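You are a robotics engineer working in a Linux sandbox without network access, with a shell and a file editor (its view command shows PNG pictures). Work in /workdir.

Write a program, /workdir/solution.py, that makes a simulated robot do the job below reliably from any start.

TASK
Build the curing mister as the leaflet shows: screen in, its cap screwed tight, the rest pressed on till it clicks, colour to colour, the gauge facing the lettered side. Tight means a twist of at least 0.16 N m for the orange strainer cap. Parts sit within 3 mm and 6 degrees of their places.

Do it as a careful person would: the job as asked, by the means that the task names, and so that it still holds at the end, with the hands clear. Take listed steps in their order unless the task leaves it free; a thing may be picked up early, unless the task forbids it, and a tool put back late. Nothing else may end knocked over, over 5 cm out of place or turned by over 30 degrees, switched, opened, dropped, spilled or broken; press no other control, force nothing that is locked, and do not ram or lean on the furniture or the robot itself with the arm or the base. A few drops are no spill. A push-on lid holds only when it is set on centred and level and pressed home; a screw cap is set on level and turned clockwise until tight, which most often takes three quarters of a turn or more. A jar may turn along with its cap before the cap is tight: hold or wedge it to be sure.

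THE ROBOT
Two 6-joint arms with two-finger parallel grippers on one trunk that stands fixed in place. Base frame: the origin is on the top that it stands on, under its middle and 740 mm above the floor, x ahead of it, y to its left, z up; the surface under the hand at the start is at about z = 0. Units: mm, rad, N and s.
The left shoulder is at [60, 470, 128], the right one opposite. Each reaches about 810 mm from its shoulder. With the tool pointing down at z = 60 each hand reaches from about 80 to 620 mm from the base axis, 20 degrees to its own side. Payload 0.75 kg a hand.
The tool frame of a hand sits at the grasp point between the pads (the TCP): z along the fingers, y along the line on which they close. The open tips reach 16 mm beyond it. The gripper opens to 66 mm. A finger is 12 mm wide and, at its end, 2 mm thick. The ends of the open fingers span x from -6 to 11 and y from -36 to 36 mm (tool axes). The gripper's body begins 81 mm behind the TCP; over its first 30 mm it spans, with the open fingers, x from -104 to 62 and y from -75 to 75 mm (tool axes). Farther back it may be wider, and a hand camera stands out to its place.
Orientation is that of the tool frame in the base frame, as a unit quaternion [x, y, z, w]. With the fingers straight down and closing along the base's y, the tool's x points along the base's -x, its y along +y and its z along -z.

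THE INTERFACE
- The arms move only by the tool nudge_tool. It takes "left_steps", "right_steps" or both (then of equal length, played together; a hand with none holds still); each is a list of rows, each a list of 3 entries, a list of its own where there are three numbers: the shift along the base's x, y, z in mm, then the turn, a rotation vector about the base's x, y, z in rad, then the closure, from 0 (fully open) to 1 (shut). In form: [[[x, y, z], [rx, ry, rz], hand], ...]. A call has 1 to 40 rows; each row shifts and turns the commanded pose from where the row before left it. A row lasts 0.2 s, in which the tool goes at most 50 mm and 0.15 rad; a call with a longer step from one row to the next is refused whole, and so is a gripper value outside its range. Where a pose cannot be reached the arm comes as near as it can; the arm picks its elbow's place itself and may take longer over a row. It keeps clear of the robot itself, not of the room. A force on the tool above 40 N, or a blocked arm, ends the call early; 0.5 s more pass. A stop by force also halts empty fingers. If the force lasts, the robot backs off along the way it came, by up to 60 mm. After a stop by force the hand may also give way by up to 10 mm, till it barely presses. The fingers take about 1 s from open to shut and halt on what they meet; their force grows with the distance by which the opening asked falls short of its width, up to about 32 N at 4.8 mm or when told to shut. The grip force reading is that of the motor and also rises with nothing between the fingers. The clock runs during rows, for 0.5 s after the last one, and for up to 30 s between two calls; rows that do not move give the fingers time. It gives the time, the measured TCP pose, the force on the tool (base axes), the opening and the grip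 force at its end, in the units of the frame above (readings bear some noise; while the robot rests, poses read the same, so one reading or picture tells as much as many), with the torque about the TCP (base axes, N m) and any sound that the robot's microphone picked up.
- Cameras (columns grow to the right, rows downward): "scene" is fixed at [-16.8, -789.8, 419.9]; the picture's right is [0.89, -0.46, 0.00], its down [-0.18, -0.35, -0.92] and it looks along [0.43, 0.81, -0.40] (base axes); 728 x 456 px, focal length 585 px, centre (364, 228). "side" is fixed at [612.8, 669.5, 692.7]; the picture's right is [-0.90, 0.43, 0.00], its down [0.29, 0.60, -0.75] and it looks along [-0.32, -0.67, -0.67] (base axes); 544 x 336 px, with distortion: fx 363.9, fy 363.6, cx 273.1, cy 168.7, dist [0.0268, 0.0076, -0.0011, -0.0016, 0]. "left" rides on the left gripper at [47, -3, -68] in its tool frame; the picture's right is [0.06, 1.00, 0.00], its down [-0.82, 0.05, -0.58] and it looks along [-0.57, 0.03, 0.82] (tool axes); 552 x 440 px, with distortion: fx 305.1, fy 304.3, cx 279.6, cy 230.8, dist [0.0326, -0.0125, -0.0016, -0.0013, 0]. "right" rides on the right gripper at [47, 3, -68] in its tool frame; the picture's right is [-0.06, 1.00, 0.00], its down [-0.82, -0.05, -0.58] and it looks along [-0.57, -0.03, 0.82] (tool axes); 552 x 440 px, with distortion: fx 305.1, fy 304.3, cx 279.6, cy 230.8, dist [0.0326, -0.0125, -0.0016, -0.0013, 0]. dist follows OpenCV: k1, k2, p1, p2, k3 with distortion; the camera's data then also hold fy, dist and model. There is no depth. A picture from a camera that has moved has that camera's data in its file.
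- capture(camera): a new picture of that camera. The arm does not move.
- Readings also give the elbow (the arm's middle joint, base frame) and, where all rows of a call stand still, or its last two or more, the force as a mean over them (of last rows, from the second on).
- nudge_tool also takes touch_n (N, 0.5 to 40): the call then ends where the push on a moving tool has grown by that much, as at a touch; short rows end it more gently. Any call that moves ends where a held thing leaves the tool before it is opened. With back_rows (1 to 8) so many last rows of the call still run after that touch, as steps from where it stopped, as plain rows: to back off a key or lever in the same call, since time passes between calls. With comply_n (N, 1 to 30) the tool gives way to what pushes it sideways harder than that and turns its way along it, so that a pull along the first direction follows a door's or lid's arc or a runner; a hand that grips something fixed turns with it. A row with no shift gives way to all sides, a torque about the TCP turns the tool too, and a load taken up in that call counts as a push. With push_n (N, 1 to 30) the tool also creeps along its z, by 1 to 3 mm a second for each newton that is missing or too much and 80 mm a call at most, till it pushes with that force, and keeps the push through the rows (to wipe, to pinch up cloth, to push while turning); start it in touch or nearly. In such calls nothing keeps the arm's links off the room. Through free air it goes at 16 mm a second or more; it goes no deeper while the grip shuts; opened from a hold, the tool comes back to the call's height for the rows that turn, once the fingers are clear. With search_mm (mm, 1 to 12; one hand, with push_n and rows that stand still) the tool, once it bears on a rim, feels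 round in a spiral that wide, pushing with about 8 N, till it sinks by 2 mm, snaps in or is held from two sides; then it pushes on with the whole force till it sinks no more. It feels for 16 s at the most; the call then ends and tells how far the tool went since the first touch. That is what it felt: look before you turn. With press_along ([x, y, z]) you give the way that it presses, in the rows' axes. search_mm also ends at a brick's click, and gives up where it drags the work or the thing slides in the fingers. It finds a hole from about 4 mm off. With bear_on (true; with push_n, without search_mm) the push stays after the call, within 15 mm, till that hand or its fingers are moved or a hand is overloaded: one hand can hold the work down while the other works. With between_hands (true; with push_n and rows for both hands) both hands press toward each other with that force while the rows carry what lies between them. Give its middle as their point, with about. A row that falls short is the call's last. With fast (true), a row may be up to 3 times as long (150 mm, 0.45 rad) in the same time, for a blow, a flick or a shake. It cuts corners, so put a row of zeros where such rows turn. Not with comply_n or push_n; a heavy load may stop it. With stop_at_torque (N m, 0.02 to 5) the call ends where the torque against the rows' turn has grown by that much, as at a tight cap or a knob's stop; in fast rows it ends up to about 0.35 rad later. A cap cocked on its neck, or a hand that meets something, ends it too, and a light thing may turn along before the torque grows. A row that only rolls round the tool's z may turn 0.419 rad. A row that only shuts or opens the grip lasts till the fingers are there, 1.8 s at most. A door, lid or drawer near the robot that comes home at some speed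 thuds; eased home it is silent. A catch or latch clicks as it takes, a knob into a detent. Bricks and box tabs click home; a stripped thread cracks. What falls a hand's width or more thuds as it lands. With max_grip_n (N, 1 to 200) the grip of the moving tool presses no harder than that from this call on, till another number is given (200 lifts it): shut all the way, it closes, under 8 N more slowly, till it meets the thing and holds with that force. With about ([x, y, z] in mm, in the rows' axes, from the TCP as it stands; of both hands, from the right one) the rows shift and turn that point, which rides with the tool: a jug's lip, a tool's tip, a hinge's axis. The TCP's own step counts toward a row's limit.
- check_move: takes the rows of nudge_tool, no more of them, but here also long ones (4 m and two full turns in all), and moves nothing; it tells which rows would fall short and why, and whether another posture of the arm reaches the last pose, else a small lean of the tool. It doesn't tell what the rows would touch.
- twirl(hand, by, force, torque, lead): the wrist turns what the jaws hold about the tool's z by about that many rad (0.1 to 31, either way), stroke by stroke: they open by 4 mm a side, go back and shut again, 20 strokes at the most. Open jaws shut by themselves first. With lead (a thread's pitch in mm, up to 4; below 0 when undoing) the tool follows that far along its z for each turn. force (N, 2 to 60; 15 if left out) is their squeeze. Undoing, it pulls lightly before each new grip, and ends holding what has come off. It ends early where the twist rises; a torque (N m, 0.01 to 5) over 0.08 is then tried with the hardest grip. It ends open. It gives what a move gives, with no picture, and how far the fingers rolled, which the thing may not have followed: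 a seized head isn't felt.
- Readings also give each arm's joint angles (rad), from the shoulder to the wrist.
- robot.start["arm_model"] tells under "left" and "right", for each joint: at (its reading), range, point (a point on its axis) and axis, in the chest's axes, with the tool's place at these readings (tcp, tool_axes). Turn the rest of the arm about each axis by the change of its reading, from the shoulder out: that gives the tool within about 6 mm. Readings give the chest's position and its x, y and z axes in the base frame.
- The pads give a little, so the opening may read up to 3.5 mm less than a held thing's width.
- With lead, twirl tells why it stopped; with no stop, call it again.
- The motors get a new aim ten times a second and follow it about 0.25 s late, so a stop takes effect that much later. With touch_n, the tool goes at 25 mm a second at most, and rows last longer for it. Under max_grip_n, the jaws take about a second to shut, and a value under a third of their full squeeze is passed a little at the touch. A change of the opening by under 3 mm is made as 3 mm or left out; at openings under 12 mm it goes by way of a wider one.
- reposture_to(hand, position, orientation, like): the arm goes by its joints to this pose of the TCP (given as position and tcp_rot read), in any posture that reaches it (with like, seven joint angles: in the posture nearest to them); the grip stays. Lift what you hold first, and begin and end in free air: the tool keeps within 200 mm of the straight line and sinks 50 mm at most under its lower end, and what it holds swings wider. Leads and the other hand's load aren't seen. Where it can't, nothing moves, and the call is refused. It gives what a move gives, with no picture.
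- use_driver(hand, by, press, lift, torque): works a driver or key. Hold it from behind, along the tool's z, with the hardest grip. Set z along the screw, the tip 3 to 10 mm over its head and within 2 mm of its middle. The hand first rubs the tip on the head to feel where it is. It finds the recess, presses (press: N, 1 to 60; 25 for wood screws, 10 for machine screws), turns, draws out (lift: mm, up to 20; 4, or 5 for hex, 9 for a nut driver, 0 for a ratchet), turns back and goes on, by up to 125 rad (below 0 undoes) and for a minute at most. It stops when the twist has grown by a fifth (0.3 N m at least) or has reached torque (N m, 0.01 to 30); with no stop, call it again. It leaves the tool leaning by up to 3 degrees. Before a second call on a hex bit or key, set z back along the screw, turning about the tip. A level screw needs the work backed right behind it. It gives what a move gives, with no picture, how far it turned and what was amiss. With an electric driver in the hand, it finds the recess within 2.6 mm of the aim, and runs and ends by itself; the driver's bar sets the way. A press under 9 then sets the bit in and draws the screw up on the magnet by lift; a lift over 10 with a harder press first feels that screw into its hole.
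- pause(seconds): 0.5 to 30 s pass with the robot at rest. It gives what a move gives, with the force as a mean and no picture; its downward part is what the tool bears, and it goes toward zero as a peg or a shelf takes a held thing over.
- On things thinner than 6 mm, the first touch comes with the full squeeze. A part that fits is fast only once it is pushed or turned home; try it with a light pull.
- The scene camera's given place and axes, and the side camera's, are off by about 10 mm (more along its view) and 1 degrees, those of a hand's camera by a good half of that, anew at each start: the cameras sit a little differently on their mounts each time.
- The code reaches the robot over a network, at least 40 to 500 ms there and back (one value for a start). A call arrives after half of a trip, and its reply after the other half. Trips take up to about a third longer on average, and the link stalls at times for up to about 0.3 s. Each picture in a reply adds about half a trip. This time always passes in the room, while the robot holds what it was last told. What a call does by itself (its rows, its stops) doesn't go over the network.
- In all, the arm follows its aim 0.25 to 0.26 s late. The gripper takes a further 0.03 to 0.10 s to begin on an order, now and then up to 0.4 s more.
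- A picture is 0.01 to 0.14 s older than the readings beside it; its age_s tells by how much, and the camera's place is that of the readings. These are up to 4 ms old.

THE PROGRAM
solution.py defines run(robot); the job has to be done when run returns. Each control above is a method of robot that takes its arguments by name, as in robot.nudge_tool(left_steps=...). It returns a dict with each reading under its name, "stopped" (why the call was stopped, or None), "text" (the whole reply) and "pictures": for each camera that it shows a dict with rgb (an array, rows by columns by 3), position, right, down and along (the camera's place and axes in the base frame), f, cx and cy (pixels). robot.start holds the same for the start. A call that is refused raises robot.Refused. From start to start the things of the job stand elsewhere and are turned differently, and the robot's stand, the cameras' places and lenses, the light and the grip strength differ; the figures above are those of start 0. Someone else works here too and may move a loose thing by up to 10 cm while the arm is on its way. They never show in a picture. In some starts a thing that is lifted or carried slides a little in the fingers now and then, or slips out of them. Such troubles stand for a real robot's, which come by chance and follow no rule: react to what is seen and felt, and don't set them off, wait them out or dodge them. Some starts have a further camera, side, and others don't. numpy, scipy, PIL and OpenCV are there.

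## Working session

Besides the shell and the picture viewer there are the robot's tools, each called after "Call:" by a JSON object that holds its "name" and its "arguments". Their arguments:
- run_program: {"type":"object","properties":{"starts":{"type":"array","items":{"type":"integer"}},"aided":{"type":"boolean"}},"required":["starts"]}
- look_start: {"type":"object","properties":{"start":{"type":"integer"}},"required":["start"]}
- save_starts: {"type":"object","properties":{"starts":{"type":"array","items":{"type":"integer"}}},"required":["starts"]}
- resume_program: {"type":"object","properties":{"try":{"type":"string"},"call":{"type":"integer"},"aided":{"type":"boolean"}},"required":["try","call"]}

Start 0 reads:
time: 0.0
left_position: [286.2, 49.6, 262.0]
left_tcp_rot: [0.0, 1.0, 0.006, -0.003]
left_contact_force: [0.6, 0.0, 1.3]
left_torque: [0.01, 0.01, 0.01]
left_width: 65.9
left_grip_force: 0.1
left_joint angles: [1.077, 0.506, 0.0, 0.724, 0.0, 1.925, 1.077]
left_elbow: [154.1, 296.1, 361.0]
right_position: [314.3, -162.9, 256.5]
right_tcp_rot: [-0.002, 1.0, -0.004, -0.003]
right_contact_force: [-0.2, -0.5, 0.2]
right_torque: [0.0, -0.03, -0.02]
right_width: 65.9
right_grip_force: 0.0
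right_joint angles: [0.878, 0.148, 0.0, 1.288, 0.002, 1.716, 0.874]
right_elbow: [126.1, -389.9, 416.0]
chest position: [0.0, -0.2, 128.1]
chest axes: [[1.0, 0.0004, 0.0], [-0.0004, 1.0, 0.0], [0.0, 0.0, 1.0]]
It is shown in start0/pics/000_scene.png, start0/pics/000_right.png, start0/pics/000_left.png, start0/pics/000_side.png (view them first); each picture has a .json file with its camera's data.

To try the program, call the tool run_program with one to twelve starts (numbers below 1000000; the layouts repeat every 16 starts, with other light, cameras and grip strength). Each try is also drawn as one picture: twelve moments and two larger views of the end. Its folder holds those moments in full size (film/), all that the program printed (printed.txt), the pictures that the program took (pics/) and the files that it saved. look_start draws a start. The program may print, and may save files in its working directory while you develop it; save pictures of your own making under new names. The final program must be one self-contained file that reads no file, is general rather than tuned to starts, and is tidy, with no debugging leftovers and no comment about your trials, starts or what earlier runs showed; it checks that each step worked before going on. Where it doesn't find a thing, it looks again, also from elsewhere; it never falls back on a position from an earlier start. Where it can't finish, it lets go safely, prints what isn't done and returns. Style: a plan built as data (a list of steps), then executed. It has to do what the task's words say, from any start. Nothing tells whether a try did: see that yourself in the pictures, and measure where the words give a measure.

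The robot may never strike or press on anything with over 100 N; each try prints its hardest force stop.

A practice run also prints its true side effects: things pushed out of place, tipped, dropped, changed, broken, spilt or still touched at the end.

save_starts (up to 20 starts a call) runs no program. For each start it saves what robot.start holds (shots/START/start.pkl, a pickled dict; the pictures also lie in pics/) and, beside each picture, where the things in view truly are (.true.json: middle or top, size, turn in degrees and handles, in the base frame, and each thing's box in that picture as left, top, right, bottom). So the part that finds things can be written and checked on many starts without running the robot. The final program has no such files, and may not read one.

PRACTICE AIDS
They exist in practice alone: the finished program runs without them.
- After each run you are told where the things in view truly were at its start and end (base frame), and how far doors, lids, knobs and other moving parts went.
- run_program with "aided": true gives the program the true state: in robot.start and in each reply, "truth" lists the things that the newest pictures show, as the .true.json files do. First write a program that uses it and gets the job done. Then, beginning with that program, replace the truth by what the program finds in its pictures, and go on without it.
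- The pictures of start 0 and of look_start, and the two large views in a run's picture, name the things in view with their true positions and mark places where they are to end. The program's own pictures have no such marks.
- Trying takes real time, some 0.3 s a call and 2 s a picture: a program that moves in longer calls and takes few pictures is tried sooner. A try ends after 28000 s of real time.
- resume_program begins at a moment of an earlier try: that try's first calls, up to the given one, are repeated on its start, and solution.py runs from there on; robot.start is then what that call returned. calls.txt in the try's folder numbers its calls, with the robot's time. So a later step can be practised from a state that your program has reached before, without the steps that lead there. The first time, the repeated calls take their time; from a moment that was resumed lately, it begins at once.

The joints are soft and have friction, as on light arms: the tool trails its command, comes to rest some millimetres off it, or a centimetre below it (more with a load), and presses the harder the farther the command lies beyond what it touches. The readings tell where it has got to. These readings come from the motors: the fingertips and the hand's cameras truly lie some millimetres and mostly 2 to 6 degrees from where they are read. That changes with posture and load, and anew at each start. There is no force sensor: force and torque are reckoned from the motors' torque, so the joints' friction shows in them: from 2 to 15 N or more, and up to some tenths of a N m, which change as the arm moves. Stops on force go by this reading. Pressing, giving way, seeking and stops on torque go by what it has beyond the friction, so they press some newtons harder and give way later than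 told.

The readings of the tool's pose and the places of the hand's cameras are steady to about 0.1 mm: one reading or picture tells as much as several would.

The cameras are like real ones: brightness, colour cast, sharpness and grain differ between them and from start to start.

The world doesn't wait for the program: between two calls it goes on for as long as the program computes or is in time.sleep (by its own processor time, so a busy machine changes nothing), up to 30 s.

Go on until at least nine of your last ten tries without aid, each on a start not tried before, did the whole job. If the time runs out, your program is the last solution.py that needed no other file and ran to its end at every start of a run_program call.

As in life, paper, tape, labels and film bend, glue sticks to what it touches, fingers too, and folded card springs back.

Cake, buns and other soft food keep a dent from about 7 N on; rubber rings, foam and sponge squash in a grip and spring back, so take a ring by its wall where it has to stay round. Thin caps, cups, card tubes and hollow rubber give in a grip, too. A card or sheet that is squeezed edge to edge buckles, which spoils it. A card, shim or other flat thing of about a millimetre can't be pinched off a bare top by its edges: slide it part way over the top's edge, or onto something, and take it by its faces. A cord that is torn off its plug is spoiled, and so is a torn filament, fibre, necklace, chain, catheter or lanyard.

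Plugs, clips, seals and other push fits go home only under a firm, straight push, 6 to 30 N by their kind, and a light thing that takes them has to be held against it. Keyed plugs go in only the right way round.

```bash
cd /workdir; ls -laR . | head -60; for f in start0/pics/*.json; do echo $f; cat $f; echo; done; nproc; free -g; python3 --version; pip list 2>/dev/null
```

```text
.:
total 16
drwxr-xr-x  4 agent agent 4096 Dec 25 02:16 .
drwxr-xr-x 22 root  root  4096 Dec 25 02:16 ..
drwxr-xr-x  2 agent agent 4096 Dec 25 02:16 pics
drwxr-xr-x  3 agent agent 4096 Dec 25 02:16 start0

./pics:
total 8
drwxr-xr-x 2 agent agent 4096 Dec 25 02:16 .
drwxr-xr-x 4 agent agent 4096 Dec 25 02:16 ..

./start0:
total 12
drwxr-xr-x 3 agent agent 4096 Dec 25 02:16 .
drwxr-xr-x 4 agent agent 4096 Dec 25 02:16 ..
drwxr-xr-x 2 agent agent 4096 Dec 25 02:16 pics

./start0/pics:
total 1388
drwxr-xr-x 2 agent agent   4096 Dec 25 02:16 .
drwxr-xr-x 3 agent agent   4096 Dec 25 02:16 ..
-rw-r--r-- 1 agent agent    270 Jan  1  1970 000_left.json
-rw-r--r-- 1 agent agent 293586 Jan  1  1970 000_left.png
-rw-r--r-- 1 agent agent    276 Jan  1  1970 000_right.json
-rw-r--r-- 1 agent agent 297416 Jan  1  1970 000_right.png
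-rw-r--r-- 1 agent agent    196 Jan  1  1970 000_scene.json
-rw-r--r-- 1 agent agent 520308 Jan  1  1970 000_scene.png
-rw-r--r-- 1 agent agent    272 Jan  1  1970 000_side.json
-rw-r--r-- 1 agent agent 278061 Jan  1  1970 000_side.png
start0/pics/000_left.json
{"position": [239.7, 45.4, 329.8], "right": [-0.0589, 0.9982, 0.0113], "down": [0.82, 0.042, 0.5708], "along": [0.5693, 0.0429, -0.821], "f": 305.1, "cx": 279.6, "cy": 230.8, "fy": 304.3, "dist": [0.0326, -0.0125, -0.0016, -0.0013, 0], "model": "radial", "age_s": 0.029}
start0/pics/000_right.json
{"position": [267.5, -158.6, 324.9], "right": [0.057, 0.9983, -0.0085], "down": [0.8202, -0.042, 0.5705], "along": [0.5691, -0.0394, -0.8212], "f": 305.1, "cx": 279.6, "cy": 230.8, "fy": 304.3, "dist": [0.0326, -0.0125, -0.0016, -0.0013, 0], "model": "radial", "age_s": 0.037}
start0/pics/000_scene.json
{"position": [-16.8, -789.8, 419.9], "right": [0.8858, -0.4641, 0.0], "down": [-0.1842, -0.3515, -0.9179], "along": [0.4259, 0.8131, -0.3968], "f": 584.6, "cx": 364.0, "cy": 228.0, "age_s": 0.032}
start0/pics/000_side.json
{"position": [612.8, 669.5, 692.7], "right": [-0.9004, 0.435, 0.0], "down": [0.2894, 0.599, -0.7467], "along": [-0.3248, -0.6723, -0.6652], "f": 363.9, "cx": 273.1, "cy": 168.7, "fy": 363.6, "dist": [0.0268, 0.0076, -0.0011, -0.0016, 0], "model": "radial", "age_s": 0.031}
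2
               total        used        free      shared  buff/cache   available
Mem:               3           0           3           0           0           3
Swap:              0           0           0
Python 3.13.15
```

View /workdir/start0/pics/000_scene.png

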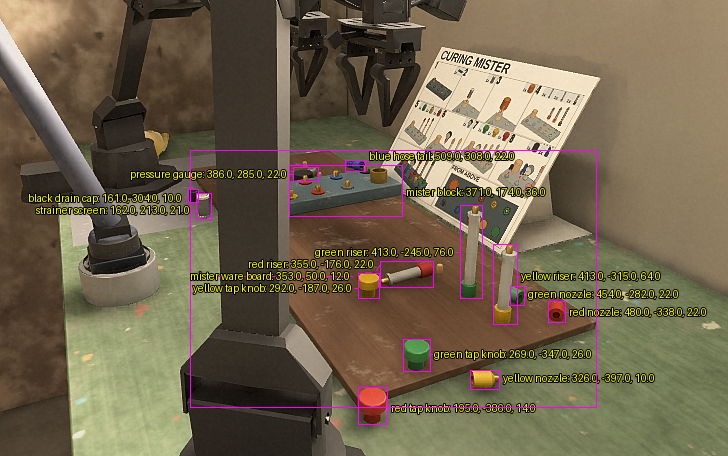

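View /workdir/start0/pics/000_right.png

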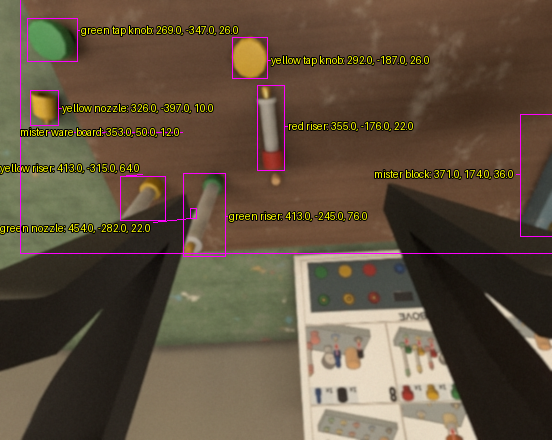

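View /workdir/start0/pics/000_left.png

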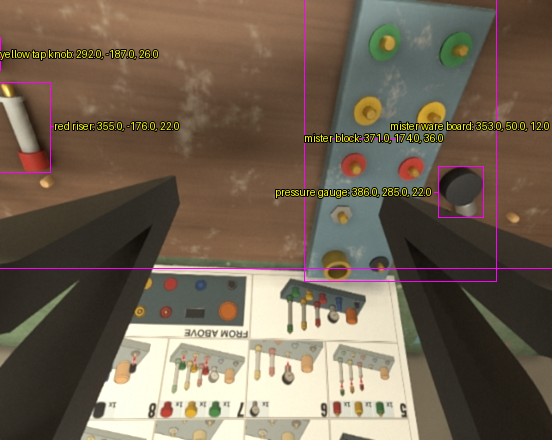

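View /workdir/start0/pics/000_side.png

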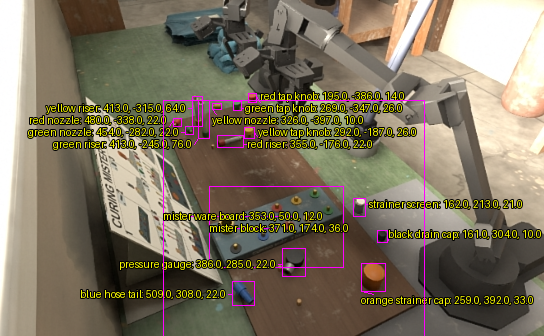

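Call:
{"name": "save_starts", "arguments": {"starts": [0,1,2,3,4,5,6,7,8,9,10,11,12,13,14,15]}}

```text
shots/0: start.pkl, pics/000_scene.true.json, pics/000_right.true.json, pics/000_left.true.json, pics/000_side.true.json
shots/1: start.pkl, pics/000_scene.true.json, pics/000_right.true.json, pics/000_left.true.json, pics/000_side.true.json
shots/2: start.pkl, pics/000_scene.true.json, pics/000_right.true.json, pics/000_left.true.json, pics/000_side.true.json
shots/3: start.pkl, pics/000_scene.true.json, pics/000_right.true.json, pics/000_left.true.json, pics/000_side.true.json
shots/4: start.pkl, pics/000_scene.true.json, pics/000_right.true.json, pics/000_left.true.json, pics/000_side.true.json
shots/5: start.pkl, pics/000_scene.true.json, pics/000_right.true.json, pics/000_left.true.json, pics/000_side.true.json
shots/6: start.pkl, pics/000_scene.true.json, pics/000_right.true.json, pics/000_left.true.json, pics/000_side.true.json
shots/7: start.pkl, pics/000_scene.true.json, pics/000_right.true.json, pics/000_left.true.json, pics/000_side.true.json
shots/8: start.pkl, pics/000_scene.true.json, pics/000_right.true.json, pics/000_left.true.json, pics/000_side.true.json
shots/9: start.pkl, pics/000_scene.true.json, pics/000_right.true.json, pics/000_left.true.json, pics/000_side.true.json
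shots/10: start.pkl, pics/000_scene.true.json, pics/000_right.true.json, pics/000_left.true.json, pics/000_side.true.json
shots/11: start.pkl, pics/000_scene.true.json, pics/000_right.true.json, pics/000_left.true.json, pics/000_side.true.json
shots/12: start.pkl, pics/000_scene.true.json, pics/000_right.true.json, pics/000_left.true.json, pics/000_side.true.json
shots/13: start.pkl, pics/000_scene.true.json, pics/000_right.true.json, pics/000_left.true.json, pics/000_side.true.json
shots/14: start.pkl, pics/000_scene.true.json, pics/000_right.true.json, pics/000_left.true.json, pics/000_side.true.json
shots/15: start.pkl, pics/000_scene.true.json, pics/000_right.true.json, pics/000_left.true.json, pics/000_side.true.json
```

```bash
cd /workdir; python3 -c "
import numpy, scipy, PIL, cv2
print(numpy.__version__, scipy.__version__, PIL.__version__, cv2.__version__)
import importlib.metadata as m
print([d.name for d in m.distributions()])
"; which gcc g++ cc; ls -R shots | head -40
```

```text
2.3.5 1.16.1 12.3.0 4.12.0
['opencv-python-headless', 'PyOpenGL', 'scipy', 'pillow', 'fsspec', 'numpy', 'absl-py', 'glfw', 'mujoco', 'etils', 'typing_extensions', 'importlib_resources', 'zipp']
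shots:
0
1
10
11
12
13
14
15
2
3
4
5
6
7
8
9

shots/0:
pics
start.pkl

shots/0/pics:
000_left.json
000_left.png
000_left.true.json
000_right.json
000_right.png
000_right.true.json
000_scene.json
000_scene.png
000_scene.true.json
000_side.json
000_side.png
000_side.true.json

shots/1:
pics
start.pkl
which: no gcc in (/usr/local/sbin:/usr/local/bin:/usr/sbin:/usr/bin:/sbin:/bin)
which: no g++ in (/usr/local/sbin:/usr/local/bin:/usr/sbin:/usr/bin:/sbin:/bin)
which: no cc in (/usr/local/sbin:/usr/local/bin:/usr/sbin:/usr/bin:/sbin:/bin)
```

```bash
cd /workdir; cat shots/0/pics/000_scene.true.json; echo; cat shots/0/pics/000_side.true.json; echo; python3 -c "
import pickle, pprint
s=pickle.load(open('shots/0/start.pkl','rb'))
for k,v in s.items():
    if k=='pictures':
        for c,p in v.items(): print(c,{a:(b if a!='rgb' else b.shape) for a,b in p.items()})
    else: print(k, ':', v)
"
```

```text
{"time_s": 0.0, "things": [{"name": "mister block", "centre": [371.0, 174.0, 36.0], "size": [300.0, 110.0, 47.0], "yaw": -179.0, "tilt": 0, "foot_top_z": [12.0, 59.0], "box": [289, 165, 402, 216]}, {"name": "strainer screen", "centre": [162.0, 213.0, 21.0], "size": [23.0, 23.0, 42.0], "yaw": 159.0, "tilt": 0, "foot_top_z": [0.0, 42.0], "box": [196, 193, 211, 219]}, {"name": "red riser", "centre": [355.0, -176.0, 22.0], "size": [21.0, 21.0, 78.0], "yaw": -179.0, "tilt": 92, "foot_top_z": [10.0, 33.0], "box": [380, 261, 433, 287]}, {"name": "red nozzle", "centre": [480.0, -338.0, 22.0], "size": [19.0, 19.0, 28.0], "yaw": 60.0, "tilt": 90, "foot_top_z": [12.0, 31.0], "box": [548, 301, 565, 322]}, {"name": "red tap knob", "centre": [195.0, -386.0, 14.0], "size": [29.0, 29.0, 27.0], "yaw": 1.0, "tilt": 0, "foot_top_z": [0.0, 27.0], "box": [358, 387, 387, 424]}, {"name": "yellow riser",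 "centre": [413.0, -315.0, 64.0], "size": [21.0, 21.0, 103.0], "yaw": -90.0, "tilt": 0, "foot_top_z": [12.0, 115.0], "box": [493, 244, 517, 324]}, {"name": "yellow nozzle", "centre": [326.0, -397.0, 10.0], "size": [19.0, 19.0, 28.0], "yaw": -112.0, "tilt": 90, "foot_top_z": [-2.0, 22.0], "box": [470, 370, 499, 389]}, {"name": "yellow tap knob", "centre": [292.0, -187.0, 26.0], "size": [29.0, 29.0, 27.0], "yaw": 21.0, "tilt": 0, "foot_top_z": [12.0, 39.0], "box": [358, 273, 379, 298]}, {"name": "green riser", "centre": [413.0, -245.0, 76.0], "size": [21.0, 21.0, 128.0], "yaw": -90.0, "tilt": 0, "foot_top_z": [12.0, 140.0], "box": [460, 205, 482, 298]}, {"name": "green nozzle", "centre": [454.0, -282.0, 22.0], "size": [19.0, 19.0, 28.0], "yaw": -172.0, "tilt": 90, "foot_top_z": [12.0, 31.0], "box": [510, 286, 524, 305]}, {"name": "green tap knob", "centre": [269.0, -347.0, 26.0], "size": [29.0, 29.0, 27.0], "yaw": -13.0, "tilt": 0, "foot_top_z": [12.0, 39.0], "box": [403, 339, 430, 371]}, {"name": "pressure gauge", "centre": [386.0, 285.0, 22.0], "size": [40.0, 21.0, 60.0], "yaw": -53.0, "tilt": 91, "foot_top_z": [11.0, 33.0], "box": [293, 167, 318, 181]}, {"name": "blue hose tail", "centre": [509.0, 308.0, 22.0], "size": [21.0, 21.0, 46.0], "yaw": 107.0, "tilt": 97, "foot_top_z": [9.0, 35.0], "box": [345, 160, 365, 171]}, {"name": "black drain cap", "centre": [161.0, 304.0, 10.0], "size": [19.0, 19.0, 20.0], "yaw": 162.0, "tilt": 0, "foot_top_z": [0.0, 20.0], "box": [188, 189, 198, 202]}, {"name": "orange strainer cap", "centre": [259.0, 392.0, 33.0], "size": [42.0, 42.0, 42.0], "yaw": 71.0, "tilt": 0, "foot_top_z": [12.0, 54.0]}, {"name": "mister ware board", "centre": [353.0, 50.0, 12.0], "size": [840.0, 330.0, 24.0], "yaw": -90.0, "tilt": 0, "foot_top_z": [0.0, 24.0],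 "box": [190, 150, 596, 407]}]}
{"time_s": 0.0, "things": [{"name": "mister block", "centre": [371.0, 174.0, 36.0], "size": [300.0, 110.0, 47.0], "yaw": -179.0, "tilt": 0, "foot_top_z": [12.0, 59.0], "box": [209, 186, 343, 267]}, {"name": "strainer screen", "centre": [162.0, 213.0, 21.0], "size": [23.0, 23.0, 42.0], "yaw": 159.0, "tilt": 0, "foot_top_z": [0.0, 42.0], "box": [353, 198, 365, 216]}, {"name": "red riser", "centre": [355.0, -176.0, 22.0], "size": [21.0, 21.0, 78.0], "yaw": -179.0, "tilt": 92, "foot_top_z": [10.0, 33.0], "box": [217, 135, 243, 147]}, {"name": "red nozzle", "centre": [480.0, -338.0, 22.0], "size": [19.0, 19.0, 28.0], "yaw": 60.0, "tilt": 90, "foot_top_z": [12.0, 31.0], "box": [173, 118, 181, 126]}, {"name": "red tap knob", "centre": [195.0, -386.0, 14.0], "size": [29.0, 29.0, 27.0], "yaw": 1.0, "tilt": 0, "foot_top_z": [0.0, 27.0], "box": [248, 93, 256, 102]}, {"name": "yellow riser", "centre": [413.0, -315.0, 64.0], "size": [21.0, 21.0, 103.0], "yaw": -90.0, "tilt": 0, "foot_top_z": [12.0, 115.0], "box": [192, 96, 202, 126]}, {"name": "yellow nozzle", "centre": [326.0, -397.0, 10.0], "size": [19.0, 19.0, 28.0], "yaw": -112.0, "tilt": 90, "foot_top_z": [-2.0, 22.0], "box": [212, 103, 221, 109]}, {"name": "yellow tap knob", "centre": [292.0, -187.0, 26.0], "size": [29.0, 29.0, 27.0], "yaw": 21.0, "tilt": 0, "foot_top_z": [12.0, 39.0], "box": [244, 127, 254, 138]}, {"name": "green riser", "centre": [413.0, -245.0, 76.0], "size": [21.0, 21.0, 128.0], "yaw": -90.0, "tilt": 0, "foot_top_z": [12.0, 140.0], "box": [198, 100, 209, 138]}, {"name": "green nozzle", "centre": [454.0, -282.0, 22.0], "size": [19.0, 19.0, 28.0], "yaw": -172.0, "tilt": 90, "foot_top_z": [12.0, 31.0], "box": [185, 126, 193, 134]}, {"name": "green tap knob", "centre": [269.0, -347.0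, 26.0], "size": [29.0, 29.0, 27.0], "yaw": -13.0, "tilt": 0, "foot_top_z": [12.0, 39.0], "box": [233, 101, 241, 110]}, {"name": "pressure gauge", "centre": [386.0, 285.0, 22.0], "size": [40.0, 21.0, 60.0], "yaw": -53.0, "tilt": 91, "foot_top_z": [11.0, 33.0], "box": [282, 248, 305, 276]}, {"name": "blue hose tail", "centre": [509.0, 308.0, 22.0], "size": [21.0, 21.0, 46.0], "yaw": 107.0, "tilt": 97, "foot_top_z": [9.0, 35.0], "box": [232, 281, 254, 305]}, {"name": "black drain cap", "centre": [161.0, 304.0, 10.0], "size": [19.0, 19.0, 20.0], "yaw": 162.0, "tilt": 0, "foot_top_z": [0.0, 20.0], "box": [377, 230, 387, 242]}, {"name": "orange strainer cap", "centre": [259.0, 392.0, 33.0], "size": [42.0, 42.0, 42.0], "yaw": 71.0, "tilt": 0, "foot_top_z": [12.0, 54.0], "box": [361, 263, 385, 291]}, {"name": "mister ware board", "centre": [353.0, 50.0, 12.0], "size": [840.0, 330.0, 24.0], "yaw": -90.0, "tilt": 0, "foot_top_z": [0.0, 24.0], "box": [163, 100, 424, 338]}]}
stopped : None
text : time: 0.0
left_position: [286.2, 49.6, 262.0]
left_tcp_rot: [0.0, 1.0, 0.006, -0.003]
left_contact_force: [0.6, 0.0, 1.3]
left_torque: [0.01, 0.01, 0.01]
left_width: 65.9
left_grip_force: 0.1
left_joint angles: [1.077, 0.506, 0.0, 0.724, 0.0, 1.925, 1.077]
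left_elbow: [154.1, 296.1, 361.0]
right_position: [314.3, -162.9, 256.5]
right_tcp_rot: [-0.002, 1.0, -0.004, -0.003]
right_contact_force: [-0.2, -0.5, 0.2]
right_torque: [0.0, -0.03, -0.02]
right_width: 65.9
right_grip_force: 0.0
right_joint angles: [0.878, 0.148, 0.0, 1.288, 0.002, 1.716, 0.874]
right_elbow: [126.1, -389.9, 416.0]
chest position: [0.0, -0.2, 128.1]
chest axes: [[1.0, 0.0004, 0.0], [-0.0004, 1.0, 0.0], [0.0, 0.0, 1.0]]
time : 0.0
left_position : [286.2, 49.6, 262.0]
left_tcp_rot : [0.0, 1.0, 0.006, -0.003]
left_contact_force : [0.6, 0.0, 1.3]
left_torque : [0.01, 0.01, 0.01]
left_width : 65.9
left_grip_force : 0.1
left_joint angles : [1.077, 0.506, 0.0, 0.724, 0.0, 1.925, 1.077]
left_elbow : [154.1, 296.1, 361.0]
right_position : [314.3, -162.9, 256.5]
right_tcp_rot : [-0.002, 1.0, -0.004, -0.003]
right_contact_force : [-0.2, -0.5, 0.2]
right_torque : [0.0, -0.03, -0.02]
right_width : 65.9
right_grip_force : 0.0
right_joint angles : [0.878, 0.148, 0.0, 1.288, 0.002, 1.716, 0.874]
right_elbow : [126.1, -389.9, 416.0]
chest position : [0.0, -0.2, 128.1]
chest axes : [[1.0, 0.0004, 0.0], [-0.0004, 1.0, 0.0], [0.0, 0.0, 1.0]]
scene {'position': array([ -16.8, -789.8,  419.9]), 'right': array([ 0.8858, -0.4641,  0.    ]), 'down': array([-0.1842, -0.3515, -0.9179]), 'along': array([ 0.4259,  0.8131, -0.3968]), 'f': 584.6, 'cx': 364.0, 'cy': 228.0, 'age_s': 0.032, 'rgb': (456, 728, 3)}
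right {'position': array([ 267.5, -158.6,  324.9]), 'right': array([ 0.057 ,  0.9983, -0.0085]), 'down': array([ 0.8202, -0.042 ,  0.5705]), 'along': array([ 0.5691, -0.0394, -0.8212]), 'f': 305.1, 'cx': 279.6, 'cy': 230.8, 'fy': 304.3, 'dist': array([ 0.0326, -0.0125, -0.0016, -0.0013,  0.    ]), 'model': 'radial', 'age_s': 0.037, 'rgb': (440, 552, 3)}
left {'position': array([239.7,  45.4, 329.8]), 'right': array([-0.0589,  0.9982,  0.0113]), 'down': array([0.82  , 0.042 , 0.5708]), 'along': array([ 0.5693,  0.0429, -0.821 ]), 'f': 305.1, 'cx': 279.6, 'cy': 230.8, 'fy': 304.3, 'dist': array([ 0.0326, -0.0125, -0.0016, -0.0013,  0.    ]), 'model': 'radial', 'age_s': 0.029, 'rgb': (440, 552, 3)}
side {'position': array([612.8, 669.5, 692.7]), 'right': array([-0.9004,  0.435 ,  0.    ]), 'down': array([ 0.2894,  0.599 , -0.7467]), 'along': array([-0.3248, -0.6723, -0.6652]), 'f': 363.9, 'cx': 273.1, 'cy': 168.7, 'fy': 363.6, 'dist': array([ 0.0268,  0.0076, -0.0011, -0.0016,  0.    ]), 'model': 'radial', 'age_s': 0.031, 'rgb': (336, 544, 3)}
arm_model : {'left': {'at': [1.07722, 0.50649, 0.0, 0.72414, 0.00087, 1.92527, 1.07634], 'range': [[-3.05433, 3.05433], [-1.81514, 1.22173], [0.0, 0.0], [0.03491, 3.10669], [-3.05433, 3.05433], [-1.8326, 2.19911], [-3.05433, 3.05433]], 'point': [[60.0, 470.0, -48.0], [60.0, 470.0, 0.0], [60.0, 470.0, 0.0], [153.6, 296.0, 233.5], [242.9, 130.0, 300.2], [287.6, 46.9, 333.6], [286.8, 48.2, 228.9]], 'axis': [[0.0, 0.0, -1.0], [0.8806, 0.4738, 0.0], [0.0, 0.0, 0.0], [0.8806, 0.4738, 0.0], [-0.4466, 0.8302, -0.3337], [0.8808, 0.4735, -0.0008], [0.0074, -0.0121, 0.9999]], 'slides': [False, False, False, False, False, False, False], 'tcp': [286.2, 49.4, 133.9], 'tool_axes': [[-1.0, 0.0002, 0.0066], [0.0003, 0.9999, 0.0121], [-0.0066, 0.0121,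 -0.9999]]}, 'right': {'at': [0.87825, 0.14853, 0.0, 1.28718, 0.0014, 1.71618, 0.87441], 'range': [[-3.05433, 3.05433], [-1.81514, 1.22173], [0.0, 0.0], [0.03491, 3.10669], [-3.05433, 3.05433], [-1.8326, 2.19911], [-3.05433, 3.05433]], 'point': [[60.0, -470.0, -48.0], [60.0, -470.0, 0.0], [60.0, -470.0, 0.0], [126.0, -390.5, 287.9], [252.5, -238.0, 314.8], [315.8, -161.7, 328.3], [315.0, -162.4, 223.6]], 'axis': [[0.0, 0.0, 1.0], [-0.7696, 0.6385, 0.0], [0.0, 0.0, 0.0], [-0.7696, 0.6385, 0.0], [0.6327, 0.7626, 0.1346], [-0.7698, 0.6383, 0.0013], [-0.0077, -0.0072, -0.9999]], 'slides': [False, False, False, False, False, False, False], 'tcp': [314.3, -163.1, 128.6], 'tool_axes': [[-1.0, -0.0032, 0.0069], [-0.0032, 1.0, -0.0072], [-0.0069, -0.0072, -1.0]]}}
```

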